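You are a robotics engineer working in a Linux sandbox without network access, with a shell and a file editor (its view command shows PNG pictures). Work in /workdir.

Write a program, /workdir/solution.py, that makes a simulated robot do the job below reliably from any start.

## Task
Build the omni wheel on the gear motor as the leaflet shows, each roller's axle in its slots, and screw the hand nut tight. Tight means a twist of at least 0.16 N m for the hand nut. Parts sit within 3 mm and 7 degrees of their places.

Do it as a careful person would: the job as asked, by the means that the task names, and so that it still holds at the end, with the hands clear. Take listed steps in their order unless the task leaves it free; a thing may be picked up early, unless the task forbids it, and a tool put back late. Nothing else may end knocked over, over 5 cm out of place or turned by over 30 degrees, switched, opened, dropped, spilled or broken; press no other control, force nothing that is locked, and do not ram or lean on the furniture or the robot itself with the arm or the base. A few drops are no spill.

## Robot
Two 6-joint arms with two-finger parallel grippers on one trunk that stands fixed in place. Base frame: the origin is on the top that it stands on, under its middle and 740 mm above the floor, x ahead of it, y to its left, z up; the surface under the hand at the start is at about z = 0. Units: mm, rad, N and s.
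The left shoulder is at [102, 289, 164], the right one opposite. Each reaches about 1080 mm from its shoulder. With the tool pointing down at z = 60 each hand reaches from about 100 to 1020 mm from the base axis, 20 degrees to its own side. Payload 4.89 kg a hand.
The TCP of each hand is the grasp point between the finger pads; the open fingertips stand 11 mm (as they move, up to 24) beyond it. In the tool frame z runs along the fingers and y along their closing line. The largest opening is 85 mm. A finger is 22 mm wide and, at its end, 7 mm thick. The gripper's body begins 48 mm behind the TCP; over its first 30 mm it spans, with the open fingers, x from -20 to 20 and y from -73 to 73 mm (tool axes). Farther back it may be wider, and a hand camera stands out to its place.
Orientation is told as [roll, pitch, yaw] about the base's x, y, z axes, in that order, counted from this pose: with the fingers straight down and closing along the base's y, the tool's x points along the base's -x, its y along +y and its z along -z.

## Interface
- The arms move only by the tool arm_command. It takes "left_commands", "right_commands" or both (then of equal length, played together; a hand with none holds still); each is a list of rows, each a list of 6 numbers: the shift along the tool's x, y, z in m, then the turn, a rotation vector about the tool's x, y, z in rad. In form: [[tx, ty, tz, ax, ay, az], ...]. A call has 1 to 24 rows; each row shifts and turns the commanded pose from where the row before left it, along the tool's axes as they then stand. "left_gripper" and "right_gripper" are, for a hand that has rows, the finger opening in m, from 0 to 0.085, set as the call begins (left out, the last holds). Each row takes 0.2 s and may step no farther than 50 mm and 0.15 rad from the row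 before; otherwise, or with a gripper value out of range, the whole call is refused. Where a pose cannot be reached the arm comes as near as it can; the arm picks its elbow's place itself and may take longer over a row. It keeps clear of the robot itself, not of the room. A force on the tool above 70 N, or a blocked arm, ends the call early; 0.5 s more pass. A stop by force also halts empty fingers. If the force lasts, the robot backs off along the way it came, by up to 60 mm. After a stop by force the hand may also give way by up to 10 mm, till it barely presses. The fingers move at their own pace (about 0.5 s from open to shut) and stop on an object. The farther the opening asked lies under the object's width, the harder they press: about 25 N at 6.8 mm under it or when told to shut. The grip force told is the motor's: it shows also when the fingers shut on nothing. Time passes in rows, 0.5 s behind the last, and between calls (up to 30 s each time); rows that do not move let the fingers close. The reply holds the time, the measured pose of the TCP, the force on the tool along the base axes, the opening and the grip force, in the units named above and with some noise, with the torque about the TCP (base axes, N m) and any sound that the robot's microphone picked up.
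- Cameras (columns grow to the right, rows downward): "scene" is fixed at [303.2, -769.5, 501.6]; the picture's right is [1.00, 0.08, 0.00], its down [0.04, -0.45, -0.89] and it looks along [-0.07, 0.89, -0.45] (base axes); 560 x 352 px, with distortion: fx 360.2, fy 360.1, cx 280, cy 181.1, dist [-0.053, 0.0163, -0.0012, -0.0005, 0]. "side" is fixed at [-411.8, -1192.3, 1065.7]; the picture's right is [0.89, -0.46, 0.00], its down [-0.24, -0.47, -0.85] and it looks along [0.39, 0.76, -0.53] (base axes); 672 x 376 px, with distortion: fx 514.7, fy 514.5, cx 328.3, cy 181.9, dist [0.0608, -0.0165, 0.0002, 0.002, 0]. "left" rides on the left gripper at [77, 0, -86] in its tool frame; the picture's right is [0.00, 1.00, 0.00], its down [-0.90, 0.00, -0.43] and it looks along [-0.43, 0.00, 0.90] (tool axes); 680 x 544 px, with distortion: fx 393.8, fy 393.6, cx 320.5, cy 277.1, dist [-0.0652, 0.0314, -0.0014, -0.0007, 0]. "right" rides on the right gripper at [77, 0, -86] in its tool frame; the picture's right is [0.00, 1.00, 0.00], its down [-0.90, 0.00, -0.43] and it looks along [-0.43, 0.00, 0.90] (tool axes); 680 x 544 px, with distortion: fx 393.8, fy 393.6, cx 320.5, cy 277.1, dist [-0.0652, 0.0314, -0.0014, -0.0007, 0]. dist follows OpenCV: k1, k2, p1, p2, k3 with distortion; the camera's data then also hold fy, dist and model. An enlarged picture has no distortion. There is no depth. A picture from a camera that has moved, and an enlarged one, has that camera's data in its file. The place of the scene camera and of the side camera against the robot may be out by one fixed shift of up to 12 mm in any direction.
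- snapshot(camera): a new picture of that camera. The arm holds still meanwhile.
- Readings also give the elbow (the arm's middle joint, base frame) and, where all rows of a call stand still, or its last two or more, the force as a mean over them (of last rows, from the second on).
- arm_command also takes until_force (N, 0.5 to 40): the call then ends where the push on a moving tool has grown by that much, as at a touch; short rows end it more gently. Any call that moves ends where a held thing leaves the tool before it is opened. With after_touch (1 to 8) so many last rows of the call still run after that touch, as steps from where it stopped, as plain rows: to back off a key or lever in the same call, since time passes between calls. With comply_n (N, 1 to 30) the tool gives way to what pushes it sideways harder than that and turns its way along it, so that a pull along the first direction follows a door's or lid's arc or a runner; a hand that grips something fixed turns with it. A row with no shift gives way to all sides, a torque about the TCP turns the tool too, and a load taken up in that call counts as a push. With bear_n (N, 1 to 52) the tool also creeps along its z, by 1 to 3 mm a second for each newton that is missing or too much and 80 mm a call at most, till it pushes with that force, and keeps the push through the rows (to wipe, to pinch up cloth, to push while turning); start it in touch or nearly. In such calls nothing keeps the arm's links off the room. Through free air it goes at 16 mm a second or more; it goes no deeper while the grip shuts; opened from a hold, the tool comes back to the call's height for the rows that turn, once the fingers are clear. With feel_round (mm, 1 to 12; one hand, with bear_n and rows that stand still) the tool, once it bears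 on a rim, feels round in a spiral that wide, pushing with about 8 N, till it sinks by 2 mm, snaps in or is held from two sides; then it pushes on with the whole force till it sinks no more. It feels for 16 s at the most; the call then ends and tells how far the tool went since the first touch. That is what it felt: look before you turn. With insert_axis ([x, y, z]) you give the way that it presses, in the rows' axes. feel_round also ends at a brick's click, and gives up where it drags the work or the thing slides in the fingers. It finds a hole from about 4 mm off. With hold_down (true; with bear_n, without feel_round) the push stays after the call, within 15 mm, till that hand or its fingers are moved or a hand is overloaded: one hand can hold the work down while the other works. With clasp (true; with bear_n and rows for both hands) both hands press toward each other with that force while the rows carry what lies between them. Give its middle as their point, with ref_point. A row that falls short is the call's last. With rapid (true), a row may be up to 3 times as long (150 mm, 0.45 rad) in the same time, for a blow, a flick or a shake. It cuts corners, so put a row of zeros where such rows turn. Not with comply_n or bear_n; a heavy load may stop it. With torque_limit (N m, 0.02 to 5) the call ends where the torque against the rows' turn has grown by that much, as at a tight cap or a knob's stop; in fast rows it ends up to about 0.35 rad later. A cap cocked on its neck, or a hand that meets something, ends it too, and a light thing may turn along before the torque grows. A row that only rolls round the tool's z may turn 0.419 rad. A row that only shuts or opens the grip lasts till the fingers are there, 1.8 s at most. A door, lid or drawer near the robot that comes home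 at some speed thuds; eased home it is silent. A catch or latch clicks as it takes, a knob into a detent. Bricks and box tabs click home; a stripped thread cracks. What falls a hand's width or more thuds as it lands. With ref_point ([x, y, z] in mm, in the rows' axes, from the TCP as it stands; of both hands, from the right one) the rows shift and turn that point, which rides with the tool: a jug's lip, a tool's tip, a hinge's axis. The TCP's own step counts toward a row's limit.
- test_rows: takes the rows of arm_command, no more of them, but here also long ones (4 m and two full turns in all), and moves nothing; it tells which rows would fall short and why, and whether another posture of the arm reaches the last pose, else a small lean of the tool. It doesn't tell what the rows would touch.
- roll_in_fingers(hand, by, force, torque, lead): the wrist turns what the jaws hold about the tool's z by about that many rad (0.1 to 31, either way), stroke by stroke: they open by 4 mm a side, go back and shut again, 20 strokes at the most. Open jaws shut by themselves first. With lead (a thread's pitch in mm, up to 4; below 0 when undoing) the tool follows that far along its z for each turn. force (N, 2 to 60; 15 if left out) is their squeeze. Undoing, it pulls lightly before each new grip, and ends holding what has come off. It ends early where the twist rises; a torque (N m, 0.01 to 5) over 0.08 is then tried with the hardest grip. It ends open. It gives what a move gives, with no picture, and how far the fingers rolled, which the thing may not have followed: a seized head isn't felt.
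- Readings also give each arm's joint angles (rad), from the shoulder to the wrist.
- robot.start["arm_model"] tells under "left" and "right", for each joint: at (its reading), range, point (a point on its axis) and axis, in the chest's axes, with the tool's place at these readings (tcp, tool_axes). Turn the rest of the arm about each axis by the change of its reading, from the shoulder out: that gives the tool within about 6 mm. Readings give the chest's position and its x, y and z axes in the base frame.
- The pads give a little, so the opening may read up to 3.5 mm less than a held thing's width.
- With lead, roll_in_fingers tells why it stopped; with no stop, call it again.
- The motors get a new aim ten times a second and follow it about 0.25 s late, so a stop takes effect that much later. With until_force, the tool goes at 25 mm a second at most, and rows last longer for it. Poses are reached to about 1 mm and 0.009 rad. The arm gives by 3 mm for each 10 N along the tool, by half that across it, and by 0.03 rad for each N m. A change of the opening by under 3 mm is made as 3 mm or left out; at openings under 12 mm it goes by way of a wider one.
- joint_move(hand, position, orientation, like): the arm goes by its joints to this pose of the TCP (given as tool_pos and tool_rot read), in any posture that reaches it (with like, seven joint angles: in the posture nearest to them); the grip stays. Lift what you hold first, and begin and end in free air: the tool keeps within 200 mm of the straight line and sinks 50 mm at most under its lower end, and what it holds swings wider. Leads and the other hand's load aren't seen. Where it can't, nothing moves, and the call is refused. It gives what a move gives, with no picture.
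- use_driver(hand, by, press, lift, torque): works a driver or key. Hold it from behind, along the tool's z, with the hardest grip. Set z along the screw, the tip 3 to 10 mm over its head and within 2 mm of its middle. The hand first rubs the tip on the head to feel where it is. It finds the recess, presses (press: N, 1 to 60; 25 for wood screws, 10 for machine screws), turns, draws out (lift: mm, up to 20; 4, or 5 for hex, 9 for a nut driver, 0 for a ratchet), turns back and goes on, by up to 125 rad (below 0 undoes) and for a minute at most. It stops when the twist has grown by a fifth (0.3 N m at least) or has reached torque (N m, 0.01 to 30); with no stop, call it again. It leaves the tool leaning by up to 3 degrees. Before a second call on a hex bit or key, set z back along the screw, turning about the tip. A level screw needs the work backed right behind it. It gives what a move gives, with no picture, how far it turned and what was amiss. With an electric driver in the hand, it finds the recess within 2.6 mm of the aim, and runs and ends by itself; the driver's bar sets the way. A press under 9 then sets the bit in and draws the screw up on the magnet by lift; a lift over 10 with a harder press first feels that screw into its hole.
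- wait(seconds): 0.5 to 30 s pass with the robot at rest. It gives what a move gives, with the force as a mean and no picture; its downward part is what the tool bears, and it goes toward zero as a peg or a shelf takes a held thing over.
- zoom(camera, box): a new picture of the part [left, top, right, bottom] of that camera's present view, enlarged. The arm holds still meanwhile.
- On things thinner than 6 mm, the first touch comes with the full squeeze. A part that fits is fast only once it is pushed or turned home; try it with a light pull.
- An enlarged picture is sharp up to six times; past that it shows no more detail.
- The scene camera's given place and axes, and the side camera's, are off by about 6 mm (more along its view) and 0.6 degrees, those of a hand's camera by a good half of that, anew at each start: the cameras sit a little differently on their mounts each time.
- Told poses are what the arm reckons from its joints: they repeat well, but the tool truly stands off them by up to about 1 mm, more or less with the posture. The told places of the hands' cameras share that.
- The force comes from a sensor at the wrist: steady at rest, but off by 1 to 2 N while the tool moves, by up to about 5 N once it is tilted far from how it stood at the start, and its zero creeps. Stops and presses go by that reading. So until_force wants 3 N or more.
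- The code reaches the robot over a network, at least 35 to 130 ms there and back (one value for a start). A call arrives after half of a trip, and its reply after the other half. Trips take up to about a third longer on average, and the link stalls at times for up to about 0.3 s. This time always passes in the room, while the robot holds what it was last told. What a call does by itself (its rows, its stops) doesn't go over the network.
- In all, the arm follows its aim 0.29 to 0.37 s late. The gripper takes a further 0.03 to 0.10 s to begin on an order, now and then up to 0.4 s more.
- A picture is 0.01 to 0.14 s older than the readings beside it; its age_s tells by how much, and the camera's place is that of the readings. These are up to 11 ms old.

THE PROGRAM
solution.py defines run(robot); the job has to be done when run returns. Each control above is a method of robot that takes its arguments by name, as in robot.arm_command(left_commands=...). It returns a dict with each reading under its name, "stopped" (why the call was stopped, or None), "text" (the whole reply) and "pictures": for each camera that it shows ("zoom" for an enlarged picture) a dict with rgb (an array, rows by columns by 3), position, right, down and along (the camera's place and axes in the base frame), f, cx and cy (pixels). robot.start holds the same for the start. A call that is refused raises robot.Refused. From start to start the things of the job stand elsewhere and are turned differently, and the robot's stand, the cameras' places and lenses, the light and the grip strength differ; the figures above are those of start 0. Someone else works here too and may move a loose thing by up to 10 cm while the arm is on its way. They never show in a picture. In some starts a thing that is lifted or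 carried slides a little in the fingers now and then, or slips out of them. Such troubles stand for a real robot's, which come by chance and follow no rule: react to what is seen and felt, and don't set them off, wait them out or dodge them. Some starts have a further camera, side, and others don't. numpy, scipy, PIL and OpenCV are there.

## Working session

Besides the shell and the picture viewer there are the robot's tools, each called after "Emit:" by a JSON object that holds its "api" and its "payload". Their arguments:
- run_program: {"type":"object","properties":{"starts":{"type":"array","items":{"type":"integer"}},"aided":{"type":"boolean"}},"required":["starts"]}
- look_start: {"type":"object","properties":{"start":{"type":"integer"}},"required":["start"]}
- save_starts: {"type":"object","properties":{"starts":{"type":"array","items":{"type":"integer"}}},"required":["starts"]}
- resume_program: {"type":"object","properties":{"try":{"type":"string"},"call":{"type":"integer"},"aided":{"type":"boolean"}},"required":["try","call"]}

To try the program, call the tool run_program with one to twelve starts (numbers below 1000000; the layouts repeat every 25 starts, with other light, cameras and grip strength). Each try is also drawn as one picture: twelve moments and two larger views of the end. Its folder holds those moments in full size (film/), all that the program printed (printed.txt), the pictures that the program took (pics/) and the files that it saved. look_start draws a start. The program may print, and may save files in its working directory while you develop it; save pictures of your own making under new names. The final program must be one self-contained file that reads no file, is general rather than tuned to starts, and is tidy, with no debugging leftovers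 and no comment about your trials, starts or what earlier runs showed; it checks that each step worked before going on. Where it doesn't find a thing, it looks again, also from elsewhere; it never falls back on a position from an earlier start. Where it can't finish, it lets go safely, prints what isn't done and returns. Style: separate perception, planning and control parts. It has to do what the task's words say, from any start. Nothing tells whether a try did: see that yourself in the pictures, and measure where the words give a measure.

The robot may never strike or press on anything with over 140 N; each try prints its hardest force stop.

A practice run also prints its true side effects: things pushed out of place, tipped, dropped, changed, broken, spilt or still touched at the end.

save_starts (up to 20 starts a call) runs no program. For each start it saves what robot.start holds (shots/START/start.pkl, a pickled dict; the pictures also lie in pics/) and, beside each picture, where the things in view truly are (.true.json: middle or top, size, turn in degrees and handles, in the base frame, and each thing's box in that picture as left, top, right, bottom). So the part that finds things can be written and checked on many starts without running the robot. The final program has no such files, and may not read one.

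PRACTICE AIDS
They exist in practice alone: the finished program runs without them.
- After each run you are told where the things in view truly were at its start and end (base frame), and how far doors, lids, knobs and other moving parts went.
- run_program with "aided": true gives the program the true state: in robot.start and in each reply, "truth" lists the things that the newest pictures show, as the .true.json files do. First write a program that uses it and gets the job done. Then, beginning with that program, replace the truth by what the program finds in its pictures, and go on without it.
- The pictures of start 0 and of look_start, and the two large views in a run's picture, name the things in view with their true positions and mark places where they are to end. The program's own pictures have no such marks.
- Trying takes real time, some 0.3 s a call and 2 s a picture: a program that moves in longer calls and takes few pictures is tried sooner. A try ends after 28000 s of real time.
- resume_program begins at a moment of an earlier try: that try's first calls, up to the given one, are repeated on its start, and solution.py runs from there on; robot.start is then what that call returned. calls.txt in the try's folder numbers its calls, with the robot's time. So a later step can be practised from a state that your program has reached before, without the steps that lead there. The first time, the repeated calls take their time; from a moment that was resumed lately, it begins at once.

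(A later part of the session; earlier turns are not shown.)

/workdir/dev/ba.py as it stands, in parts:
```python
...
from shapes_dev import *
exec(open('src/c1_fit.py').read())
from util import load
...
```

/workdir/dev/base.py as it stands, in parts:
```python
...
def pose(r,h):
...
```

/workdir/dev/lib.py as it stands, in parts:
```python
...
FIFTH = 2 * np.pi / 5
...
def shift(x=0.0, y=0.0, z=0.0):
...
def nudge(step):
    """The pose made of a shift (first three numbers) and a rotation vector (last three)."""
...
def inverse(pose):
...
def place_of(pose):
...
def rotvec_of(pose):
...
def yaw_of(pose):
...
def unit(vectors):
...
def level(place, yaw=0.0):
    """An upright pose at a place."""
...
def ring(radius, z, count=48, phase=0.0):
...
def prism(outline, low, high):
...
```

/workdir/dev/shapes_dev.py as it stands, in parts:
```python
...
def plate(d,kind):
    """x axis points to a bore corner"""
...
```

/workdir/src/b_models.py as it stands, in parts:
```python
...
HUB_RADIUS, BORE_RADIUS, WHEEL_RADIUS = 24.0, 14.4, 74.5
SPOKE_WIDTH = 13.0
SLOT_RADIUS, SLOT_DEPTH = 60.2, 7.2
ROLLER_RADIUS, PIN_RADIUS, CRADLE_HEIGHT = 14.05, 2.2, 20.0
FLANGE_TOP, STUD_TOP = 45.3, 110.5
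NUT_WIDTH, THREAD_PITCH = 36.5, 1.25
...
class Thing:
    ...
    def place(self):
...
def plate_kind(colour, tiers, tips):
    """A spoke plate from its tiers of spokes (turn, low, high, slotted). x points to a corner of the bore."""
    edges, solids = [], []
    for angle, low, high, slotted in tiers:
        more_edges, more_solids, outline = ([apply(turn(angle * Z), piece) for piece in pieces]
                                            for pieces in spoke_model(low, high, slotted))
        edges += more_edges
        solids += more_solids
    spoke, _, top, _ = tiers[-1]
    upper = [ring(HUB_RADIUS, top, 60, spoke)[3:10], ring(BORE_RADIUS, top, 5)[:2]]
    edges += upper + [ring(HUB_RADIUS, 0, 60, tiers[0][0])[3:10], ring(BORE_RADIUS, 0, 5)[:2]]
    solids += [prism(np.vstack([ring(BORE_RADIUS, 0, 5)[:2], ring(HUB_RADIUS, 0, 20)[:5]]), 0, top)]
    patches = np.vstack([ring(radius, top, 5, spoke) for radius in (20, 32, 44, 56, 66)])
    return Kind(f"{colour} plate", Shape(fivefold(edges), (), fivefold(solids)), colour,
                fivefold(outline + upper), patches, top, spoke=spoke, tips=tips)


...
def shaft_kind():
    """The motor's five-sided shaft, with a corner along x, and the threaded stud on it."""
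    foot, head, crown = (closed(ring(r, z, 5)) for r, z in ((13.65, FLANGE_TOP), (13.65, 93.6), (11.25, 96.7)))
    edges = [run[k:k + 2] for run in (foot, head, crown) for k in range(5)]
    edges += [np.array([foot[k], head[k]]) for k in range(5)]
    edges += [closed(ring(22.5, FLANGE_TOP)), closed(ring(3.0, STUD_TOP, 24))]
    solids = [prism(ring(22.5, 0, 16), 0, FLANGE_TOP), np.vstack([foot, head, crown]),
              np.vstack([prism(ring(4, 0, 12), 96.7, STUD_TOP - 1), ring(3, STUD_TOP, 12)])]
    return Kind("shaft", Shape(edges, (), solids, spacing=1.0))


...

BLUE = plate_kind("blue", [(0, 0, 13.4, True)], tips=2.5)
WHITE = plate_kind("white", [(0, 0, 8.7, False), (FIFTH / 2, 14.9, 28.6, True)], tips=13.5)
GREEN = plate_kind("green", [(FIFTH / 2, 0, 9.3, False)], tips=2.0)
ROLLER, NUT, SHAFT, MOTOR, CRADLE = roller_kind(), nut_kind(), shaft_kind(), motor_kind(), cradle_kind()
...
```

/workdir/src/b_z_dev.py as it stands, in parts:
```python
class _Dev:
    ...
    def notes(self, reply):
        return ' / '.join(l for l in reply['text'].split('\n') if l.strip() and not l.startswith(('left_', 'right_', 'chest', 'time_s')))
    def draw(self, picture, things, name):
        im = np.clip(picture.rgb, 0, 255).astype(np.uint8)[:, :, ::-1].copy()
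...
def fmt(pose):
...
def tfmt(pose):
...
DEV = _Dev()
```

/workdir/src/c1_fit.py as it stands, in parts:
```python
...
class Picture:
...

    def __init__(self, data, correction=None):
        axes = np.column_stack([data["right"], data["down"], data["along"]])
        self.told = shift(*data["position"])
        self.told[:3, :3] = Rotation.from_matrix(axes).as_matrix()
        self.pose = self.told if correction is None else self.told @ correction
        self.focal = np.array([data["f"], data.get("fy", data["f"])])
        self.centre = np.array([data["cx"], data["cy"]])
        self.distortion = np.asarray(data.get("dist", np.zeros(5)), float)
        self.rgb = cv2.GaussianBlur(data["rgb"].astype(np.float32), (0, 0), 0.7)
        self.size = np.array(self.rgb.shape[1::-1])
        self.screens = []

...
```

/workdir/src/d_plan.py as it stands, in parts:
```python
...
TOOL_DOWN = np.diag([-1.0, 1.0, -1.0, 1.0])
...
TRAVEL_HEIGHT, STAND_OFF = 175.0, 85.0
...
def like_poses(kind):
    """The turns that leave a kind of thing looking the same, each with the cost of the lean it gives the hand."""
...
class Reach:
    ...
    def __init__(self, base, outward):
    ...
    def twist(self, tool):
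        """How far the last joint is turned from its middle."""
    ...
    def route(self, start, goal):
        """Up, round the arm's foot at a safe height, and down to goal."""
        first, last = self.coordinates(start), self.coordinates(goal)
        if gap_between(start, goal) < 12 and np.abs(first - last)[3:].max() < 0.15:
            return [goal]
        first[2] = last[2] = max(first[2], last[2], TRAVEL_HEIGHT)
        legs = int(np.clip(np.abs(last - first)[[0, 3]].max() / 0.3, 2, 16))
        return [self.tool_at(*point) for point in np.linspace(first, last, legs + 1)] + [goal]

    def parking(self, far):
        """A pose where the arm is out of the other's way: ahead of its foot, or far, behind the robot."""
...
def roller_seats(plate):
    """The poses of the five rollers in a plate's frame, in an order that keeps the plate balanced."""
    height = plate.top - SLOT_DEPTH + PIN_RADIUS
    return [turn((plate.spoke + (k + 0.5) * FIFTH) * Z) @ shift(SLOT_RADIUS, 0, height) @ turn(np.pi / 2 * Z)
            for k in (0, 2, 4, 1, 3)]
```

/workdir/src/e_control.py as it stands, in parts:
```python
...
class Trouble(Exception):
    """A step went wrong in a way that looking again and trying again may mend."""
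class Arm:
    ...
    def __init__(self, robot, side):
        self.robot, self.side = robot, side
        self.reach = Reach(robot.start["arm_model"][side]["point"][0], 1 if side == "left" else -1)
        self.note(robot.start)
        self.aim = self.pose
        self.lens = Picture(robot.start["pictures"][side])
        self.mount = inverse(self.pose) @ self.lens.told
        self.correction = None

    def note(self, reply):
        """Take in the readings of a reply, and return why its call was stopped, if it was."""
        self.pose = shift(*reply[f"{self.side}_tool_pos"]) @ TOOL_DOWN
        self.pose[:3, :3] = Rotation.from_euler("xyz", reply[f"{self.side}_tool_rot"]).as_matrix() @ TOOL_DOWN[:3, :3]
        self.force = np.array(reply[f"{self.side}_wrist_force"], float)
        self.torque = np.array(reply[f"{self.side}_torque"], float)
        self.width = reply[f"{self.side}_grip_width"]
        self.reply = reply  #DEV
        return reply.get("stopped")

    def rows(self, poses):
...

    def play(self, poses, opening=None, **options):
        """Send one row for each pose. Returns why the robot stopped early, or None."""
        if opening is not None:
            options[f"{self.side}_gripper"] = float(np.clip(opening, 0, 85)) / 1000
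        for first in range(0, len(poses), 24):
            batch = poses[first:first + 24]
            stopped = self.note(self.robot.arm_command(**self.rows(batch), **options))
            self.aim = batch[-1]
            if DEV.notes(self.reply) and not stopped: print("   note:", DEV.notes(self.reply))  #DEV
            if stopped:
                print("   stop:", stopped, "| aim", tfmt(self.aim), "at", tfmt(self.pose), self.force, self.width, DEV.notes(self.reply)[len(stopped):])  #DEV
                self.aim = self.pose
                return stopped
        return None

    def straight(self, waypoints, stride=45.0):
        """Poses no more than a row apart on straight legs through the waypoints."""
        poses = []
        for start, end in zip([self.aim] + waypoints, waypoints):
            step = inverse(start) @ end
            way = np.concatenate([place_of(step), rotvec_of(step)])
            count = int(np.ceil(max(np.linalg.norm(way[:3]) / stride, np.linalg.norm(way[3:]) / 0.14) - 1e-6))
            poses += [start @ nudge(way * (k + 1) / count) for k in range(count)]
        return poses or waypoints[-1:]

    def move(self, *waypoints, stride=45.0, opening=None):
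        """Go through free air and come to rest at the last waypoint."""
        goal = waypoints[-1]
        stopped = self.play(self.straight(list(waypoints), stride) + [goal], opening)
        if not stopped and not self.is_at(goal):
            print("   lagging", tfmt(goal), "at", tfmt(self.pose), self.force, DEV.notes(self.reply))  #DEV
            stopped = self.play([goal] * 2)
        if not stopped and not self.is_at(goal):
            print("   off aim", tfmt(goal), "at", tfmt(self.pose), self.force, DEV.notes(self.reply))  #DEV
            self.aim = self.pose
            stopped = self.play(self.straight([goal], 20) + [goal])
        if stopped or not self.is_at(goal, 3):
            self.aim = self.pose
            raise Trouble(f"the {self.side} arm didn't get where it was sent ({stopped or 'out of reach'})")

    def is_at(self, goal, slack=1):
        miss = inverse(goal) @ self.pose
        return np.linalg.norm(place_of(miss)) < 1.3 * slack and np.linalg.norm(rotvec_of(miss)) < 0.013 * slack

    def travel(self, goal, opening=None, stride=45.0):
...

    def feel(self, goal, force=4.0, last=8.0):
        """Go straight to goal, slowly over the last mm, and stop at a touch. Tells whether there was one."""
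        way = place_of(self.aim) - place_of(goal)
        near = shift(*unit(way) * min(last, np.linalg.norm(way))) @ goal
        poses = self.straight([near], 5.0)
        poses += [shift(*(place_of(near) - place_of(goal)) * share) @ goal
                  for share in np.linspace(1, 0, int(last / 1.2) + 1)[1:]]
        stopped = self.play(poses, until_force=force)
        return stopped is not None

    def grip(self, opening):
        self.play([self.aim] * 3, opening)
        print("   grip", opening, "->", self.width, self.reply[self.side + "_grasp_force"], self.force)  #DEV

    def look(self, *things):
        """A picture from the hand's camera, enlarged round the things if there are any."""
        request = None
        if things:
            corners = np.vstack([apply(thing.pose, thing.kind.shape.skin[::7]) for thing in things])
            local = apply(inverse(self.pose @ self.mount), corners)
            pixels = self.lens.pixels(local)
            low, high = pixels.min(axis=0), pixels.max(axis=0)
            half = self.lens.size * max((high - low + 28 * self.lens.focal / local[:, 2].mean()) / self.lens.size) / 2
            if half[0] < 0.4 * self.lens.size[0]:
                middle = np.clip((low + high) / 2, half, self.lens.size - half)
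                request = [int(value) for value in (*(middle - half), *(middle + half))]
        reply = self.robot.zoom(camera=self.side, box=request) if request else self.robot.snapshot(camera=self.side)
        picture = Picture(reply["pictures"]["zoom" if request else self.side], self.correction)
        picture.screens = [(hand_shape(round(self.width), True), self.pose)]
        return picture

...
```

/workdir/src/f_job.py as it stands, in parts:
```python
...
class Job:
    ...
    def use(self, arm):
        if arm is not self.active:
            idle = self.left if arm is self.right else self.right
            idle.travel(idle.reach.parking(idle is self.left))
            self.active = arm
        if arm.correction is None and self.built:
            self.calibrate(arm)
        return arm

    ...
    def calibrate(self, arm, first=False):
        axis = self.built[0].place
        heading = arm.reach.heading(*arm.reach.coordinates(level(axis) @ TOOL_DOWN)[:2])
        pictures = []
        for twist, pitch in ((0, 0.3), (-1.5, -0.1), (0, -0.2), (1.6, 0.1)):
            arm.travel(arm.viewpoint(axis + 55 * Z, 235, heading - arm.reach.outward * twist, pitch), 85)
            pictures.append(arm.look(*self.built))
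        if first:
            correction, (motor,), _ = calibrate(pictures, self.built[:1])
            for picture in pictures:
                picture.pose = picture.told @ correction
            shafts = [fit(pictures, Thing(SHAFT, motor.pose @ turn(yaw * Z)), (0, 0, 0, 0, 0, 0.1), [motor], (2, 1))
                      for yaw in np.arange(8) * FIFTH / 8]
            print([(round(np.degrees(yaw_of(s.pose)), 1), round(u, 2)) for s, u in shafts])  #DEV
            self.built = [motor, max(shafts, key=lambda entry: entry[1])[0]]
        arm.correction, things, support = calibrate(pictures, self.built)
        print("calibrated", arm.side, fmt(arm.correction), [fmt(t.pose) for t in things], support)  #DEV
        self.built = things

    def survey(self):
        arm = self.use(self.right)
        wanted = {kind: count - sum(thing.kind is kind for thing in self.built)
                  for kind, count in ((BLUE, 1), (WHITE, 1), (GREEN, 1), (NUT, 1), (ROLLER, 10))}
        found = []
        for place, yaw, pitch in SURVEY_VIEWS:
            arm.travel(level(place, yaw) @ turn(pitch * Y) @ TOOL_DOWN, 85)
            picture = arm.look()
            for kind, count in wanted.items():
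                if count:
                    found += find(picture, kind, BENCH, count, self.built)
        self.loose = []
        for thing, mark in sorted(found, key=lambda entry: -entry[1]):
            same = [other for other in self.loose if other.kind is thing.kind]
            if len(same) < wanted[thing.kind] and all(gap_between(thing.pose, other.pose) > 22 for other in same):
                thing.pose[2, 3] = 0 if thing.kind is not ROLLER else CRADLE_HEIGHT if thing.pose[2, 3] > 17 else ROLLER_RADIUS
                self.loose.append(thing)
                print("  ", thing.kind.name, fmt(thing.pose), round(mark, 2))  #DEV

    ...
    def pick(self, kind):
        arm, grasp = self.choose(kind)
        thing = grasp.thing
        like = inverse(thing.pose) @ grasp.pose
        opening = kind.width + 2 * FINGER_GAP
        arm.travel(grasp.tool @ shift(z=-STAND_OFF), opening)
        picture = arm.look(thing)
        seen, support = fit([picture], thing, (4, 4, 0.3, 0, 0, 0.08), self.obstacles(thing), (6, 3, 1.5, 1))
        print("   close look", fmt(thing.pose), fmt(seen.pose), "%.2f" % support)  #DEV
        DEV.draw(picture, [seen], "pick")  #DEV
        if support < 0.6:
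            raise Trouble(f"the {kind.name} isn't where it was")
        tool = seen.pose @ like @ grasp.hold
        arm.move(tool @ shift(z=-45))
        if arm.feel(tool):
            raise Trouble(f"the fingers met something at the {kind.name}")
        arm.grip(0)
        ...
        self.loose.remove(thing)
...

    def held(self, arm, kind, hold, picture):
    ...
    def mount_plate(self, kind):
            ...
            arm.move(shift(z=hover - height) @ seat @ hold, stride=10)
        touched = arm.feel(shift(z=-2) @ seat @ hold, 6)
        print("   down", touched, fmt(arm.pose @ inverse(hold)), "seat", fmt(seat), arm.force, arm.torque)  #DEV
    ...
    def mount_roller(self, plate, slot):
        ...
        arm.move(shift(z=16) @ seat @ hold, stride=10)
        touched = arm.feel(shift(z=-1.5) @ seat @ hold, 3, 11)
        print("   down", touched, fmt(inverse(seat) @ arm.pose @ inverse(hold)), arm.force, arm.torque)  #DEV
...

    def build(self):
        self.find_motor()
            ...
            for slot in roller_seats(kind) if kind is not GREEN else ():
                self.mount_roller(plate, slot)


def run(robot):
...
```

View /workdir/v/a.png

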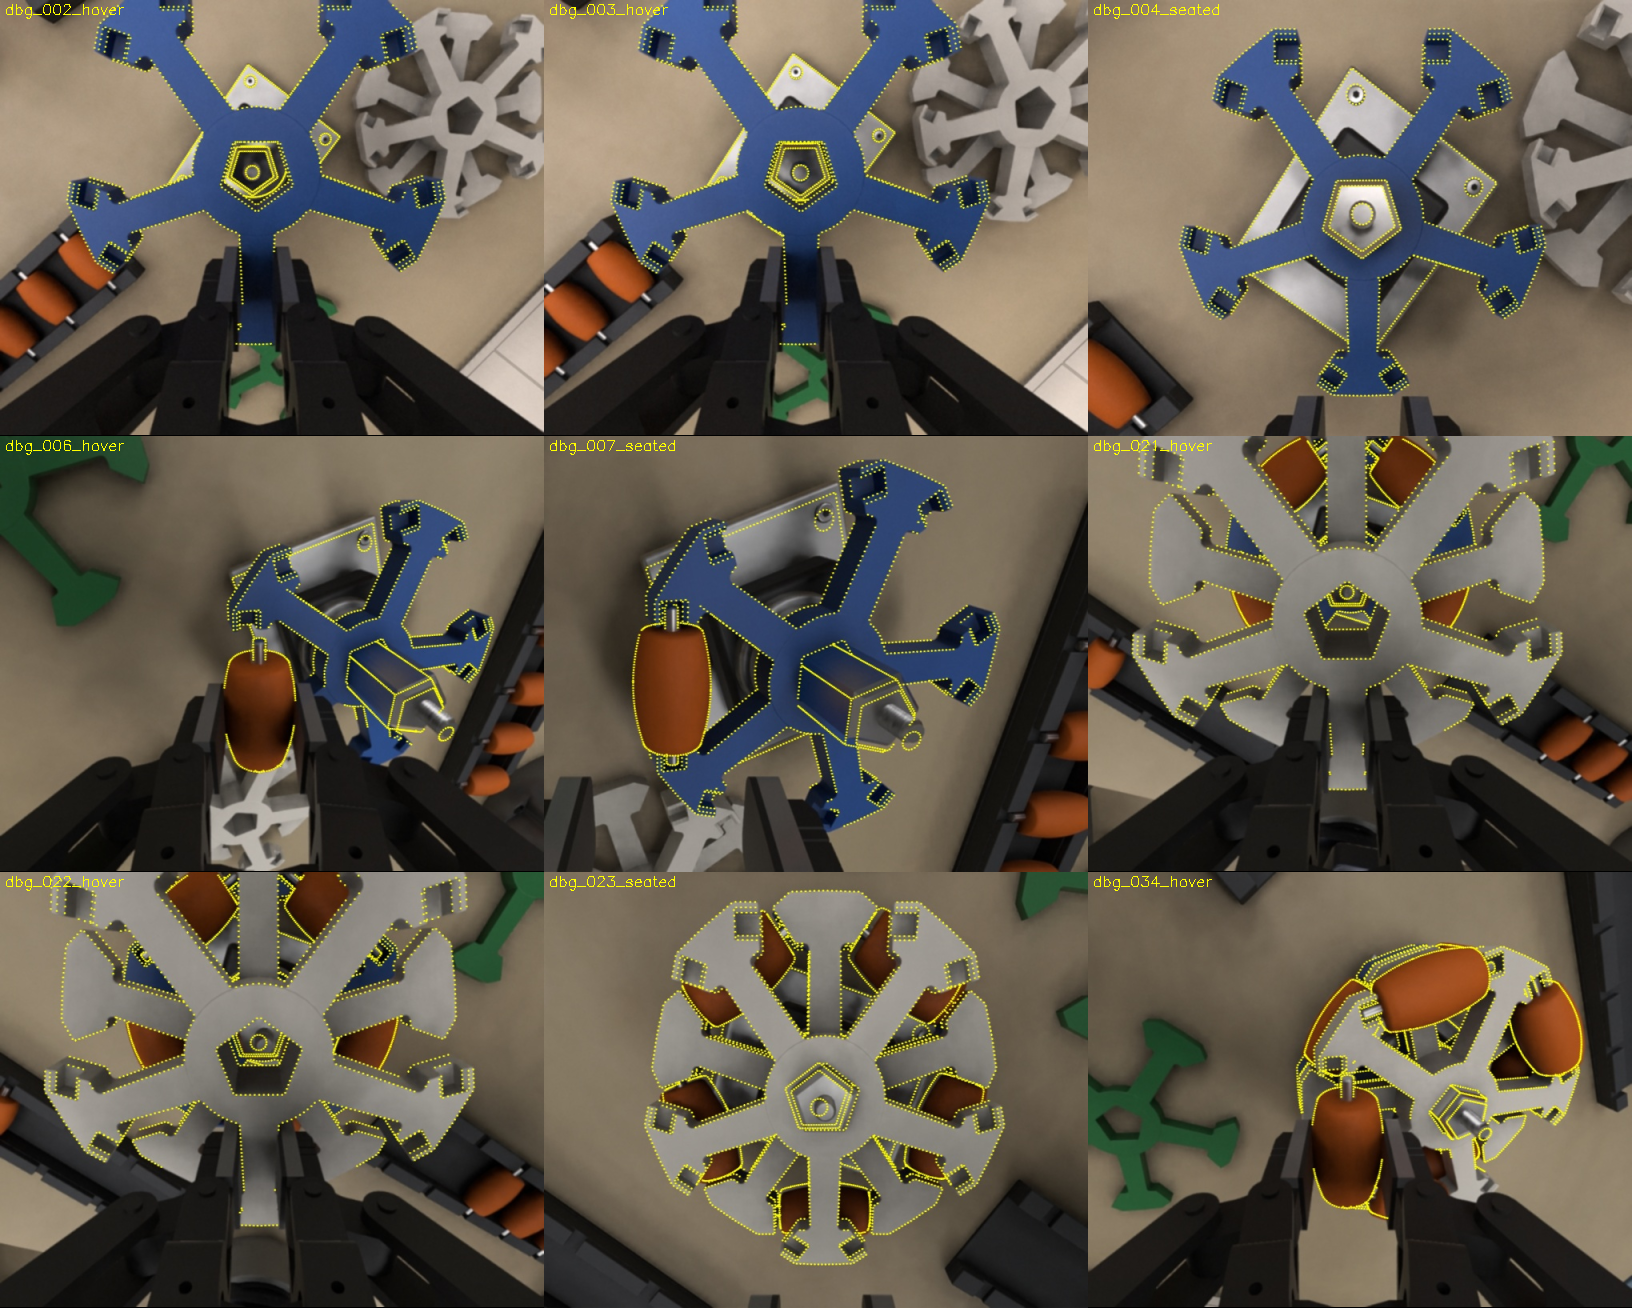

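```bash
cd /workdir; python3 - <<'E'
s=open('src/b_models.py').read()
s=s.replace("SLOT_RADIUS, SLOT_DEPTH = 60.2, 7.2","SLOT_RADIUS, SLOT_DEPTH, AXLE_DEPTH = 60.2, 7.2, 4.5")
s=s.replace("ROLLER_RADIUS, PIN_RADIUS, CRADLE_HEIGHT = 14.05, 2.2, 20.0","ROLLER_RADIUS, PIN_RADIUS, CRADLE_HEIGHT = 14.1, 2.2, 20.0")
s=s.replace("FLANGE_TOP, STUD_TOP = 45.3, 110.5","FLANGE_TOP, SHAFT_TOP, STUD_TOP = 46.0, 97.0, 111.0")
s=s.replace("((13.65, FLANGE_TOP), (13.65, 93.6), (11.25, 96.7))","((13.65, FLANGE_TOP), (13.65, 94), (11.25, SHAFT_TOP))").replace("prism(ring(4, 0, 12), 96.7, STUD_TOP - 1)","prism(ring(4, 0, 12), SHAFT_TOP, STUD_TOP - 1)")
s=s.replace("[(0, 0, 13.4, True)]","[(0, 0.5, 14, True)]").replace("[(0, 0, 8.7, False), (FIFTH / 2, 14.9, 28.6, True)]","[(0, 0.4, 9.1, False), (FIFTH / 2, 15.3, 29, True)]").replace("[(FIFTH / 2, 0, 9.3, False)]","[(FIFTH / 2, 0.5, 9.8, False)]")
s=s.replace("[ring(HUB_RADIUS, 0, 60, tiers[0][0])[3:10], ring(BORE_RADIUS, 0, 5)[:2]]","[ring(HUB_RADIUS, 0.5, 60, tiers[0][0])[3:10], ring(BORE_RADIUS, 0.5, 5)[:2]]")
open('src/b_models.py','w').write(s)

s=open('src/c1_fit.py').read()
s=s.replace('''    def __init__(self, data, correction=None):''','''    def __init__(self, data, correction=None, offset=(0, 0, 0)):''').replace('self.told = shift(*data["position"])','self.told = shift(*np.add(data["position"], offset))')
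open('src/c1_fit.py','w').write(s)

s=open('src/d_plan.py').read()
s=s.replace("height = plate.top - SLOT_DEPTH + PIN_RADIUS","height = plate.top - AXLE_DEPTH")
s=s.replace("        first[2] = last[2] = max(first[2], last[2], TRAVEL_HEIGHT)\n","        first[2], last[2] = max(first[2], TRAVEL_HEIGHT), max(last[2], TRAVEL_HEIGHT)\n")
open('src/d_plan.py','w').write(s)

s=open('src/e_control.py').read()
s=s.replace('''        self.note(robot.start)
''','''        self.offset = np.zeros(3)
        self.note(robot.start)
''')
s=s.replace('''shift(*reply[f"{self.side}_tool_pos"]) @ TOOL_DOWN''','''shift(*self.offset + reply[f"{self.side}_tool_pos"])''')
s=s.replace('''self.side], self.correction)''','''self.side], self.correction, self.offset)''')
i=s.index("    def play(");j=s.index("    def straight(")
s=s[:i]+'''    def play(self, poses, opening=None, **options):
        """Send one row for each pose. Returns why the robot stopped early, or None."""
        if opening is not None:
            options[f"{self.side}_gripper"] = float(np.clip(opening, 0, 85)) / 1000
        for first in range(0, len(poses), 24):
            batch, start = poses[first:first + 24], self.aim
            stopped = self.note(self.robot.arm_command(**self.rows(batch), **options))
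            self.aim = batch[-1]
            if DEV.notes(self.reply): print("   note:", DEV.notes(self.reply), "| at", tfmt(self.pose), self.force, self.width)  #DEV
            if stopped:
                way = unit(place_of(self.aim) - place_of(start))
                on_line = shift(*way * (way @ (place_of(self.pose) - place_of(self.aim)))) @ self.aim
                self.aim = on_line if self.is_at(on_line, 1.5) else self.pose
                return stopped
        return None

'''+s[j:]
i=s.index("    def move(");j=s.index("    def is_at(")
s=s[:i]+'''    def move(self, *waypoints, stride=45.0, opening=None):
        """Go through free air and come to rest at the last waypoint."""
        goal = waypoints[-1]
        stopped = self.play(self.straight(list(waypoints), stride) + [goal], opening)
        if not stopped and not self.is_at(goal, 1.5):
            print("   off aim", tfmt(goal), "at", tfmt(self.pose), self.force)  #DEV
            self.aim = self.pose
            if self.is_at(goal, 8):
                stopped = self.play(self.straight([goal]) + [goal])
        if stopped or not self.is_at(goal, 3):
            self.aim = self.pose
            raise Trouble(f"the {self.side} arm didn't get where it was sent ({stopped or 'out of reach'})")
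        miss = inverse(self.aim) @ self.pose
        self.aim = self.aim @ nudge(0.3 * np.concatenate([place_of(miss), rotvec_of(miss)]))

'''+s[j:]
i=s.index("    def feel(");j=s.index("    def grip(")
s=s[:i]+'''    def feel(self, goal, force=4.0, stride=2.0):
        """Go straight and slowly to goal, and stop at a touch. Returns how far short of goal the tool stands."""
        way = unit(place_of(goal) - place_of(self.aim))
        stopped = self.play(self.straight([goal], stride), until_force=force)
        if stopped and "as much as was asked" not in stopped:
            raise Trouble(f"the {self.side} arm was stopped ({stopped})")
        return float(way @ (place_of(goal) - place_of(self.pose)))

    def take_offset(self, offset):
        """Count this arm's readings as shifted by offset from now on."""
        self.offset = self.offset + offset
        self.pose, self.aim = shift(*offset) @ self.pose, shift(*offset) @ self.aim

'''+s[j:]
open('src/e_control.py','w').write(s)

s=open('src/b_z_dev.py').read()
s=s.replace("""        return ' / '.join(l for l in reply['text'].split('\\n') if l.strip() and not l.startswith(('left_', 'right_', 'chest', 'time_s')))""",
"""        t = ' / '.join(l for l in reply['text'].split('\\n') if l.strip() and not l.startswith(('left_', 'right_', 'chest', 'time_s')) and 'joints allow a turn' not in l)
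        return t.replace("the force on the tool changed by as much as was asked; the commanded pose now lies on the row's line, as far along as the tool got", 'TOUCH')""")
open('src/b_z_dev.py','w').write(s)

s=open('src/f_job.py').read()
s=s.replace('''            idle.travel(idle.reach.parking(idle is self.left))
            self.active = arm''','''            idle.travel(idle.reach.parking(False))
            if idle is self.left:
                idle.travel(idle.reach.parking(True))
            if self.active:
                arm.travel(arm.reach.parking(False))
            self.active = arm''')
s=s.replace("print([(round(np.degrees(yaw_of(s.pose)), 1), round(u, 2)) for s, u in shafts])  #DEV","print(['%.1f/%.2f' % (np.degrees(yaw_of(s.pose)), u) for s, u in shafts])  #DEV")
s=s.replace('''        self.built = things
''','''        if first:
            self.built = things
        else:
            arm.take_offset(self.built[1].place - things[1].place)
''')
s=s.replace('''                thing.pose[2, 3] = 0 if thing.kind is not ROLLER else CRADLE_HEIGHT if thing.pose[2, 3] > 17 else ROLLER_RADIUS
''','''                thing.pose[2, 3] = thing.kind.rest
''')
s=s.replace('''        arm.move(tool @ shift(z=-45))
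        if arm.feel(tool):''','''        arm.move(tool @ shift(z=-35))
        if arm.feel(tool, 5, 3.5) > 1.5:''')
s=s.replace('''        touched = arm.feel(shift(z=-2) @ seat @ hold, 6)''','''        touched = arm.feel(shift(z=-2) @ seat @ hold, 6)''')
s=s.replace("arm.feel(shift(z=-1.5) @ seat @ hold, 3, 11)","arm.feel(shift(z=-1.5) @ seat @ hold, 3.5, 1.3)")
s=s.replace('''    def build(self):''','''    def mount_nut(self):
        arm, hold = self.pick(NUT)
        shaft = self.built[1]
        seat = level((*shaft.place[:2], STUD_TOP))
        likes = [like for like, _ in like_poses(NUT)]
        seat = seat @ max(likes, key=lambda like: arm.reach.twist(seat @ like @ hold) - 9 * (arm.reach.twist(seat @ like @ hold) > 2.8))
        arm.travel(shift(z=25) @ seat @ hold, stride=30)
        picture = arm.look(Thing(NUT, arm.pose @ inverse(hold)), shaft)
        nut, hold = self.held(arm, NUT, hold, picture)
        DEV.draw(picture, [nut] + self.built, "nut")  #DEV
        arm.move(shift(z=6) @ seat @ hold, stride=10)
        print("   nut ready", fmt(arm.pose @ inverse(hold)), "aim", arm.aim.tolist(), "hold", hold.tolist(), "seat", seat.tolist(), arm.reply["time_s"])  #DEV
        touched = arm.feel(shift(z=-6) @ seat @ hold, 3.5, 1.0)
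        print("   down", touched, fmt(arm.pose @ inverse(hold)), arm.force, arm.torque)  #DEV

    def build(self):''')
s=s.replace('''                self.mount_roller(plate, slot)
''','''                self.mount_roller(plate, slot)
        self.mount_nut()
''')
open('src/f_job.py','w').write(s)
E
python3 dev/build.py
```

```text
(no output)
```

Emit:
{"api": "run_program", "payload": {"starts": [1,0,5,10]}}

```text
start 1: the program ran to its end; ended at 80 s after 39 calls; force stops 0; side effects: none; picture: runs/011_start1/film.png
truly, at the start (base frame, mm): blue spoke plate middle [271.0, 426.0, 7.0], turned -94.0 degrees; roller middle [152.0, 299.0, 20.0], turned -114.0 degrees; roller middle [131.0, 251.0, 20.0], turned -114.0 degrees; roller middle [110.0, 203.0, 20.0], turned -114.0 degrees; roller middle [89.0, 156.0, 20.0], turned -114.0 degrees; roller middle [69.0, 108.0, 20.0], turned -114.0 degrees; white spoke plate middle [372.0, 193.0, 15.0], turned -58.0 degrees; roller middle [210.0, -61.0, 20.0], turned -105.0 degrees; roller middle [196.0, -112.0, 20.0], turned -105.0 degrees; roller middle [183.0, -162.0, 20.0], turned -105.0 degrees; roller middle [170.0, -212.0, 20.0], turned -105.0 degrees; roller middle [157.0, -264.0, 20.0], turned -105.0 degrees; green spoke plate middle [402.0, -56.0, 5.0], turned -113.0 degrees; hand nut middle [417.0, -227.0, 10.0], turned 78.0 degrees; leaflet middle [645.0, 75.0, 133.0], turned -88.0 degrees
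truly, at the end (base frame, mm): blue spoke plate middle [271.0, 426.0, 7.0], turned -94.0 degrees; roller middle [152.0, 299.0, 20.0], turned -114.0 degrees; roller middle [131.0, 251.0, 20.0], turned -114.0 degrees; roller middle [110.0, 203.0, 20.0], turned -114.0 degrees; roller middle [89.0, 156.0, 20.0], turned -114.0 degrees; roller middle [69.0, 108.0, 20.0], turned -114.0 degrees; white spoke plate middle [372.0, 193.0, 15.0], turned -58.0 degrees; roller middle [210.0, -61.0, 20.0], turned -105.0 degrees; roller middle [196.0, -112.0, 20.0], turned -105.0 degrees; roller middle [183.0, -162.0, 20.0], turned -105.0 degrees; roller middle [170.0, -212.0, 20.0], turned -105.0 degrees; roller middle [157.0, -264.0, 20.0], turned -105.0 degrees; green spoke plate middle [402.0, -56.0, 5.0], turned -113.0 degrees; hand nut middle [417.0, -227.0, 10.0], turned 78.0 degrees; roller holder middle [110.0, 203.0, 11.0], turned -114.0 degrees
['4.2/0.66', '18.2/0.99', '18.4/0.99', '18.5/0.99', '25.3/0.71', '42.6/0.64', '54.9/0.62', '63.9/0.63']
calibrated right (-0.8 3.3 2.6 | -0.1 -0.1 0.1) ['(269.9 79.4 -0.8 | 0.0 0.0 -0.0)', '(269.9 79.3 -0.6 | 0.0 0.0 18.0)'] 0.8967120625070666
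   roller (168.1 -213.1 20.0 | 0.0 0.0 165.0) 1.51
   green plate (402.6 -53.0 0.0 | 0.0 0.0 67.1) 1.49
   roller (181.3 -162.8 20.0 | 0.0 0.0 165.0) 1.48
   roller (207.3 -62.0 20.0 | 0.0 0.0 165.3) 1.45
   roller (194.1 -112.4 20.0 | 0.0 0.0 165.2) 1.45
   hand nut (416.1 -228.6 0.0 | 0.0 0.0 6.3) 1.42
   white plate (371.2 191.8 0.0 | 0.0 0.0 50.0) 1.4
   roller (152.7 -266.0 20.0 | 0.0 0.0 164.4) 1.4
   roller (66.0 107.0 20.0 | 0.0 0.0 155.3) 1.39
   roller (150.8 298.0 20.0 | 0.0 0.0 155.4) 1.39
   roller (129.0 250.6 20.0 | 0.0 0.0 155.6) 1.38
   blue plate (270.2 422.1 0.0 | 0.0 0.0 14.2) 1.38
   roller (87.8 153.9 20.0 | 0.0 0.0 156.5) 1.35
   roller (108.5 203.0 20.0 | 0.0 0.0 155.5) 1.33
calibrated left (-0.9 2.8 -2.4 | -0.3 0.3 -0.4) ['(270.9 82.2 -0.8 | 0.0 0.0 0.1)', '(271.0 82.0 -0.4 | 0.0 0.0 17.9)'] 0.8807071971170493
grasp blue plate left 0 (307.5 431.6 27.0 | 0.0 0.0 14.2) cost 0.00 2.0
   close look (270.2 422.1 0.0 | 0.0 0.0 14.2) (269.7 421.7 -0.3 | 0.0 0.0 14.2) 0.83
Not done: the fingers met something at the blue plate.

start 0: the program ran to its end; ended at 81 s after 39 calls; force stops 0; side effects: omni low is still touched; picture: runs/011_start0/film.png
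truly, at the start (base frame, mm): blue spoke plate middle [321.0, 495.0, 7.0], turned 2.0 degrees; roller middle [191.0, 274.0, 20.0], turned -106.0 degrees; roller middle [176.0, 225.0, 20.0], turned -106.0 degrees; roller middle [161.0, 175.0, 20.0], turned -106.0 degrees; roller middle [147.0, 125.0, 20.0], turned -106.0 degrees; roller middle [132.0, 75.0, 20.0], turned -106.0 degrees; white spoke plate middle [380.0, 187.0, 15.0], turned 10.0 degrees; roller middle [238.0, -16.0, 20.0], turned -90.0 degrees; roller middle [238.0, -68.0, 20.0], turned -90.0 degrees; roller middle [238.0, -120.0, 20.0], turned -90.0 degrees; roller middle [239.0, -172.0, 20.0], turned -90.0 degrees; roller middle [239.0, -225.0, 20.0], turned -90.0 degrees; green spoke plate middle [446.0, -239.0, 5.0], turned -175.0 degrees; hand nut middle [122.0, -44.0, 10.0], turned 175.0 degrees; leaflet middle [626.0, 97.0, 133.0], turned -93.0 degrees; roller holder middle [238.0, -121.0, 11.0], turned -90.0 degrees
truly, at the end (base frame, mm): blue spoke plate middle [292.0, 545.0, 7.0], turned 2.0 degrees; roller middle [191.0, 274.0, 20.0], turned -106.0 degrees; roller middle [176.0, 225.0, 20.0], turned -106.0 degrees; roller middle [161.0, 175.0, 20.0], turned -106.0 degrees; roller middle [147.0, 125.0, 20.0], turned -106.0 degrees; roller middle [132.0, 75.0, 20.0], turned -106.0 degrees; white spoke plate middle [380.0, 187.0, 15.0], turned 10.0 degrees; roller middle [238.0, -16.0, 20.0], turned -90.0 degrees; roller middle [238.0, -68.0, 20.0], turned -90.0 degrees; roller middle [238.0, -120.0, 20.0], turned -90.0 degrees; roller middle [239.0, -172.0, 20.0], turned -90.0 degrees; roller middle [239.0, -225.0, 20.0], turned -90.0 degrees; green spoke plate middle [446.0,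 -239.0, 5.0], turned -175.0 degrees; hand nut middle [122.0, -44.0, 10.0], turned 175.0 degrees; roller holder middle [161.0, 174.0, 11.0], turned -106.0 degrees
['3.2/0.63', '17.5/0.97', '17.8/0.97', '18.0/0.97', '31.9/0.65', '41.8/0.62', '54.5/0.64', '65.0/0.64']
calibrated right (-2.1 0.7 -2.5 | -0.3 -0.1 0.4) ['(269.6 80.4 0.2 | 0.0 0.0 -0.2)', '(269.7 80.3 0.2 | 0.0 0.0 18.1)'] 0.9136624275591663
   roller (237.0 -226.4 20.0 | 0.0 0.0 0.4) 1.64
   roller (235.9 -15.5 20.0 | 0.0 0.0 0.7) 1.64
   roller (236.8 -172.5 20.0 | 0.0 0.0 0.5) 1.64
   roller (236.1 -67.6 20.0 | 0.0 0.0 0.3) 1.63
   roller (236.5 -120.2 20.0 | 0.0 0.0 -0.0) 1.63
   roller (159.6 174.9 20.0 | 0.0 0.0 162.6) 1.57
   roller (191.2 274.6 20.0 | 0.0 0.0 163.4) 1.53
   roller (175.6 225.9 20.0 | 0.0 0.0 164.7) 1.52
   blue plate (324.8 497.1 0.0 | 0.0 0.0 37.8) 1.49
   green plate (449.4 -239.7 0.0 | 0.0 0.0 4.5) 1.49
   roller (131.9 74.3 20.0 | 0.0 0.0 163.5) 1.48
   hand nut (120.8 -43.0 0.0 | 0.0 0.0 30.9) 1.45
   roller (143.9 125.2 20.0 | 0.0 0.0 162.0) 1.45
   white plate (379.1 186.9 0.0 | 0.0 0.0 46.0) 1.42
calibrated left (0.5 2.9 -2.8 | 0.3 0.2 -0.2) ['(269.9 77.2 -0.1 | 0.0 0.0 -0.2)', '(270.1 77.3 0.0 | 0.0 0.0 17.7)'] 0.882430101725029
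grasp blue plate left 0 (355.2 520.7 27.0 | 0.0 0.0 37.8) cost 0.00 2.0
   close look (324.8 497.1 0.0 | 0.0 0.0 37.8) (324.6 496.9 -0.2 | 0.0 0.0 37.8) 0.88
   note: stopped in row 9 (left hand): TOUCH | at (354.9 520.4 38.3 | 0.1 -0.1 37.9) [-0.1  0.   1.2] 20.5
Not done: the fingers met something at the blue plate.

start 5: the program ran to its end; ended at 474 s after 995 calls; force stops 0; side effects: none; picture: runs/011_start5/film.png
truly, at the start (base frame, mm): blue spoke plate middle [346.0, 459.0, 7.0], turned -86.0 degrees; roller middle [83.0, 309.0, 20.0], turned -72.0 degrees; roller middle [99.0, 259.0, 20.0], turned -72.0 degrees; roller middle [116.0, 210.0, 20.0], turned -72.0 degrees; roller middle [132.0, 161.0, 20.0], turned -72.0 degrees; roller middle [149.0, 111.0, 20.0], turned -72.0 degrees; white spoke plate middle [399.0, 147.0, 15.0], turned 63.0 degrees; roller middle [177.0, -9.0, 20.0], turned -82.0 degrees; roller middle [184.0, -61.0, 20.0], turned -82.0 degrees; roller middle [191.0, -112.0, 20.0], turned -82.0 degrees; roller middle [198.0, -164.0, 20.0], turned -82.0 degrees; roller middle [205.0, -217.0, 20.0], turned -82.0 degrees; green spoke plate middle [419.0, -142.0, 5.0], turned -101.0 degrees; hand nut middle [275.0, -305.0, 10.0], turned -5.0 degrees; leaflet middle [630.0, 65.0, 133.0], turned -90.0 degrees
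truly, at the end (base frame, mm): blue spoke plate middle [273.0, 81.0, 53.0], turned -162.0 degrees; roller middle [83.0, 309.0, 20.0], turned -72.0 degrees; roller middle [235.0, 33.0, 85.0], turned -126.0 degrees; roller middle [213.0, 61.0, 56.0], turned 18.0 degrees; roller middle [270.0, 20.0, 56.0], turned -90.0 degrees; roller middle [327.0, 61.0, 56.0], turned -18.0 degrees; white spoke plate middle [270.0, 80.0, 75.0], turned 54.0 degrees; roller middle [235.0, 128.0, 56.0], turned -54.0 degrees; roller middle [305.0, 128.0, 56.0], turned -126.0 degrees; roller middle [270.0, 139.0, 85.0], turned -90.0 degrees; roller middle [328.0, 97.0, 85.0], turned 18.0 degrees; roller middle [214.0, 98.0, 85.0], turned -18.0 degrees; green spoke plate middle [419.0, -142.0, 5.0], turned -101.0 degrees; hand nut middle [275.0, -305.0, 10.0], turned -5.0 degrees; roller holder middle [116.0, 209.0, 11.0], turned -72.0 degrees; roller holder middle [191.0, -113.0, 11.0], turned -82.0 degrees
97.2 256.0 20.0 | 0.0 0.0 19.2) (99.0 258.8 20.0 | 0.0 0.0 18.9) 0.92
   grip 0 -> 27.6 34.1 [ 0.1 -0.3  1.3]
   setting (234.3 29.3 100.2 | 6.7 -0.1 -35.9) 3.087735346372394
   held (1.0 0.1 -0.8 | 0.0 -0.6 -0.1) 0.94 27.6
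   plate (270.1 80.2 59.8 | -0.3 0.0 18.0) 0.91
   down 1.2767215299421315 (-0.2 0.4 -0.3 | -0.1 -0.0 0.0) [ 0.4 -0.1  1.1] [ 0.07 -0.01  0.02]
   grip 35.2 -> 35.1 0.0 [ 0.2 -0.2  0.7]
   seated (-0.2 0.8 -1.1 | -0.0 -1.1 0.0) 0.87 plate (270.0 80.0 59.5 | -0.2 0.0 18.1)
grasp roller right 0 (196.5 -165.3 35.9 | 0.0 0.0 7.7) cost 0.00 2.0
   close look (196.5 -165.3 20.0 | 0.0 0.0 7.7) (197.9 -164.2 20.0 | 0.0 0.0 8.0) 0.94
   grip 0 -> 27.6 34.1 [ 0.1 -0.2  0.4]
   setting (329.0 99.5 99.7 | 6.9 0.2 108.1) 3.08773534637238
   held (-0.1 0.7 -1.0 | 0.0 -1.4 -0.2) 0.89 27.6
   plate (269.9 78.7 59.7 | 0.0 -0.1 18.1) 0.89
   note: stopped in row 14 (right hand): TOUCH | at (330.1 98.3 103.2 | 6.7 1.2 108.7) [-1.   0.5  0.1] 27.6
   down 3.6800303294570025 (-0.4 -0.2 2.2 | -0.1 -0.1 0.2) [-1.   0.5  0.1] [ 0.02  0.05 -0.03]
   grip 35.2 -> 35.1 0.0 [ 0.1 -0.2 -0.1]
   seated (-0.7 0.2 -0.7 | -0.0 -0.1 0.1) 0.90 plate (269.9 78.6 59.7 | 0.0 -0.0 18.1)
   off aim (420.0 420.0 420.0 | 0.0 0.0 20.7) at (419.6 416.7 420.0 | 0.2 0.0 20.5) [0.1 0.8 0.1]
   off aim (-305.8 682.0 420.0 | 0.0 0.0 160.8) at (-306.8 681.6 417.2 | -0.1 0.1 160.8) [ 0.1  0.6 -0.2]
grasp roller right 0 (202.9 -219.1 35.9 | 0.0 0.0 8.0) cost 0.00 2.0
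   close look (202.9 -219.1 20.0 | 0.0 0.0 8.0) (204.7 -217.3 20.0 | 0.0 0.0 8.0) 0.91
   grip 0 -> 27.6 33.5 [-0.2 -0.1  0.3]
   setting (209.0 98.2 99.6 | -13.7 -0.0 72.1) 3.6476084445382018
   held (-0.3 0.5 -1.0 | -0.0 -0.0 0.0) 0.84 27.6
   plate (270.3 79.7 59.9 | -0.2 -0.1 18.1) 0.89
   down 1.2591324543243618 (0.6 -0.2 -0.3 | 0.1 -0.0 0.0) [ 0.3 -0.4  2. ] [ 0.09  0.1  -0.01]
   grip 35.2 -> 35.1 0.0 [ 0.7 -0.7 -0.1]
   seated (0.3 -0.9 -0.9 | -0.0 -0.9 0.1) 0.79 plate (270.6 79.7 59.8 | -0.2 -0.1 18.1)
   off aim (420.0 -420.0 420.0 | 0.0 0.0 -20.7) at (418.4 -419.4 421.3 | 0.2 -0.3 -20.9) [ 0.  -0.3  0.1]
grasp roller left 100 (83.0 296.8 37.2 | -27.5 0.0 -160.3) cost 0.83 0.8
   close look (80.0 305.3 20.0 | 0.0 0.0 19.7) (83.4 306.9 19.9 | 0.0 0.0 18.7) 0.98
   note: left hand out of reach, approached as far as the arm can: row 7 (row 7: the arm would meet the robot's body; short by 3.0 mm and 0.0 rad) | at (89.7 291.3 51.0 | -27.1 0.1 -161.3) [0.  0.9 0. ] 36.4
Not done: the fingers met something at the roller.

start 10: the program ran to its end; ended at 463 s after 301 calls; force stops 0; side effects: omni nut is still touched; picture: runs/011_start10/film.png
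truly, at the start (base frame, mm): blue spoke plate middle [377.0, 533.0, 7.0], turned -64.0 degrees; roller middle [209.0, 479.0, 20.0], turned -97.0 degrees; roller middle [202.0, 427.0, 20.0], turned -97.0 degrees; roller middle [196.0, 376.0, 20.0], turned -97.0 degrees; roller middle [189.0, 324.0, 20.0], turned -97.0 degrees; roller middle [182.0, 272.0, 20.0], turned -97.0 degrees; white spoke plate middle [384.0, 180.0, 15.0], turned 176.0 degrees; roller middle [172.0, 4.0, 20.0], turned -97.0 degrees; roller middle [165.0, -47.0, 20.0], turned -97.0 degrees; roller middle [158.0, -99.0, 20.0], turned -97.0 degrees; roller middle [151.0, -151.0, 20.0], turned -97.0 degrees; roller middle [144.0, -204.0, 20.0], turned -97.0 degrees; green spoke plate middle [410.0, -41.0, 5.0], turned 110.0 degrees; hand nut middle [264.0, -158.0, 10.0], turned 66.0 degrees; leaflet middle [636.0, 86.0, 133.0], turned -87.0 degrees; roller holder middle [158.0, -100.0, 11.0], turned -97.0 degrees
truly, at the end (base frame, mm): blue spoke plate middle [273.0, 131.0, 53.0], turned -162.0 degrees; roller middle [214.0, 147.0, 85.0], turned 162.0 degrees; roller middle [236.0, 81.0, 85.0], turned -126.0 degrees; roller middle [271.0, 189.0, 85.0], turned -90.0 degrees; roller middle [305.0, 178.0, 56.0], turned -126.0 degrees; roller middle [234.0, 178.0, 56.0], turned -54.0 degrees; white spoke plate middle [271.0, 130.0, 75.0], turned -162.0 degrees; roller middle [327.0, 112.0, 56.0], turned -18.0 degrees; roller middle [270.0, 70.0, 56.0], turned -90.0 degrees; roller middle [214.0, 111.0, 56.0], turned 18.0 degrees; roller middle [328.0, 147.0, 85.0], turned 18.0 degrees; roller middle [306.0, 80.0, 85.0], turned -54.0 degrees; green spoke plate middle [272.0, 132.0, 94.0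], turned 54.0 degrees; hand nut middle [270.0, 130.0, 116.0], turned -144.0 degrees; roller holder middle [158.0, -100.0, 11.0], turned -98.0 degrees; roller holder middle [195.0, 375.0, 11.0], turned -97.0 degrees
1 59.1 | 0.0 -0.0 17.8)
grasp roller right 3 (143.7 -202.5 35.8 | -6.9 0.0 -7.8) cost 0.12 2.0
   close look (143.4 -204.4 20.0 | 0.0 0.0 172.2) (144.7 -204.4 20.0 | 0.0 0.0 172.3) 0.96
   grip 0 -> 27.7 39.5 [-1.4  0.2  0.7]
   setting (309.4 77.2 99.0 | 13.8 -0.0 35.8) 3.647608444538168
   held (0.1 -1.1 -1.6 | 0.0 -0.5 -0.3) 0.87 27.7
   plate (271.6 129.3 59.0 | -0.1 -0.0 17.8) 0.89
   down 1.4786509304079511 (0.3 -0.3 0.0 | -0.2 -0.2 -0.1) [-0.8 -0.6  2. ] [ 0.1  -0.09 -0.02]
   grip 35.2 -> 35.1 0.1 [-0.4 -0.3  0.3]
   seated (-0.3 -0.3 -0.4 | 0.0 -0.5 -0.2) 0.87 plate (271.6 129.4 58.9 | -0.0 0.0 17.9)
grasp green plate right 0 (439.9 -25.3 26.5 | 0.0 0.0 38.0) cost 0.00 2.0
   close look (411.1 -47.8 0.0 | 0.0 0.0 2.0) (412.1 -45.2 -0.2 | 0.0 0.0 2.1) 0.84
   grip 0 -> 13.7 39.8 [-1.   0.2  0.4]
   setting (305.4 117.8 115.5 | 0.0 0.0 -18.1) 1.5127604569986808
   held (0.6 -0.3 -0.5 | 0.1 -0.1 -0.6) 0.99 13.7
   held (-0.2 0.0 -0.1 | -0.0 -0.1 0.1) 0.98 13.7
   down 1.2576782135827331 (270.7 128.9 88.3 | -0.0 0.1 -54.2) seat (270.7 129.1 89.0 | 0.0 0.0 -54.1) [-1.3 -0.8  3.9] [-0.03 -0.11  0.04]
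   grip 20.0 -> 20.3 0.1 [-0.6 -0.2  0.5]
   seated (271.2 129.0 88.1 | 0.0 0.0 -54.1) 0.91
grasp hand nut right 0 (266.0 -160.8 30.1 | 0.0 0.0 12.1) cost 0.00 2.0
   close look (265.7 -159.3 0.0 | 0.0 0.0 66.1) (264.7 -158.9 -0.1 | 0.0 0.0 66.3) 0.94
   grip 0 -> 36.7 40.0 [-0.5  0.5  0.4]
   held (1.5 -0.9 -0.9 | 0.1 0.5 -0.0) 0.94 36.7
   nut ready (270.4 129.0 117.2 | -0.0 -0.1 71.9) aim [[0.9511153007465488, -0.3087919081377464, 0.005219401733054689, 269.6236492908878], [-0.30882429068535644, -0.9510906235260559, 0.007360932244259942, 129.08076311458163], [0.0026911277353462823, -0.008612973323286798, -0.9999592864322246, 148.04468847713693], [0.0, 0.0, 0.0, 1.0]] hold [[0.00047337373068808824, -0.9999677279221308, 0.008019914685462006, -0.2795781753418396], [-0.9999966150268387, -0.0004938758041916743, -0.002554607906187211, 0.9397235377633706], [0.0025584863054967715, -0.008018678253991043, -0.9999645768460417, 30.978126395909896], [0.0, 0.0, 0.0, 1.0]] seat [[0.30901699437494745, -0.9510565162951535, 0.0, 270.6996235885253], [0.9510565162951535, 0.30901699437494745, 0.0, 129.0908799802635], [0.0, 0.0, 1.0, 111.0], [0.0, 0.0, 0.0, 1.0]] 459.2
   note: stopped in row 13 (right hand): TOUCH | at (270.0 129.5 137.3 | -0.6 0.3 162.0) [-0.7  0.   1.4] 36.7
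   down 1.318495158909968 (271.1 129.5 106.3 | -0.1 -0.1 71.9) [-0.7  0.   1.4] [ 0.04 -0.18  0.  ]
```

```bash
cd /workdir; tail -3 runs/011_start10/calls.txt; cat > solution.py <<'E'
import numpy as np
def show(tag,r):
    n=' / '.join(l for l in r['text'].split('\n') if l.strip() and not l.startswith(('left_','right_','chest','time_s')))
    print(tag,r['time_s'],r['right_tool_pos'],r['right_tool_rot'],'F',r['right_wrist_force'],'T',r['right_torque'],r['right_grip_width'],n)
def run(robot):
    show('start',robot.start)
    for k in range(2):
        r=robot.arm_command(right_commands=[[0,0,0,0,0,0.14]]*18,bear_n=4,ref_point=[0.3,0.9,20],torque_limit=0.3); show('turn',r)
    r=robot.arm_command(right_commands=[[0,0,0,0,0,0]]*4); show('still',r)
    r=robot.arm_command(right_commands=[[0,0,-0.001,0,0,0]]*3+[[0]*6]*3); show('pull',r)
    r=robot.arm_command(right_commands=[[0,0,0.001,0,0,0]]*3+[[0]*6]*3); show('back',r)
    for k in range(3):
        r=robot.roll_in_fingers(hand='right',by=25,force=25,torque=0.25,lead=1.25); show('roll',r)
        robot.snapshot(camera='right')
E
```

```text
299 457.7 s zoom
300 459.2 s arm_command
301 462.6 s arm_command
```

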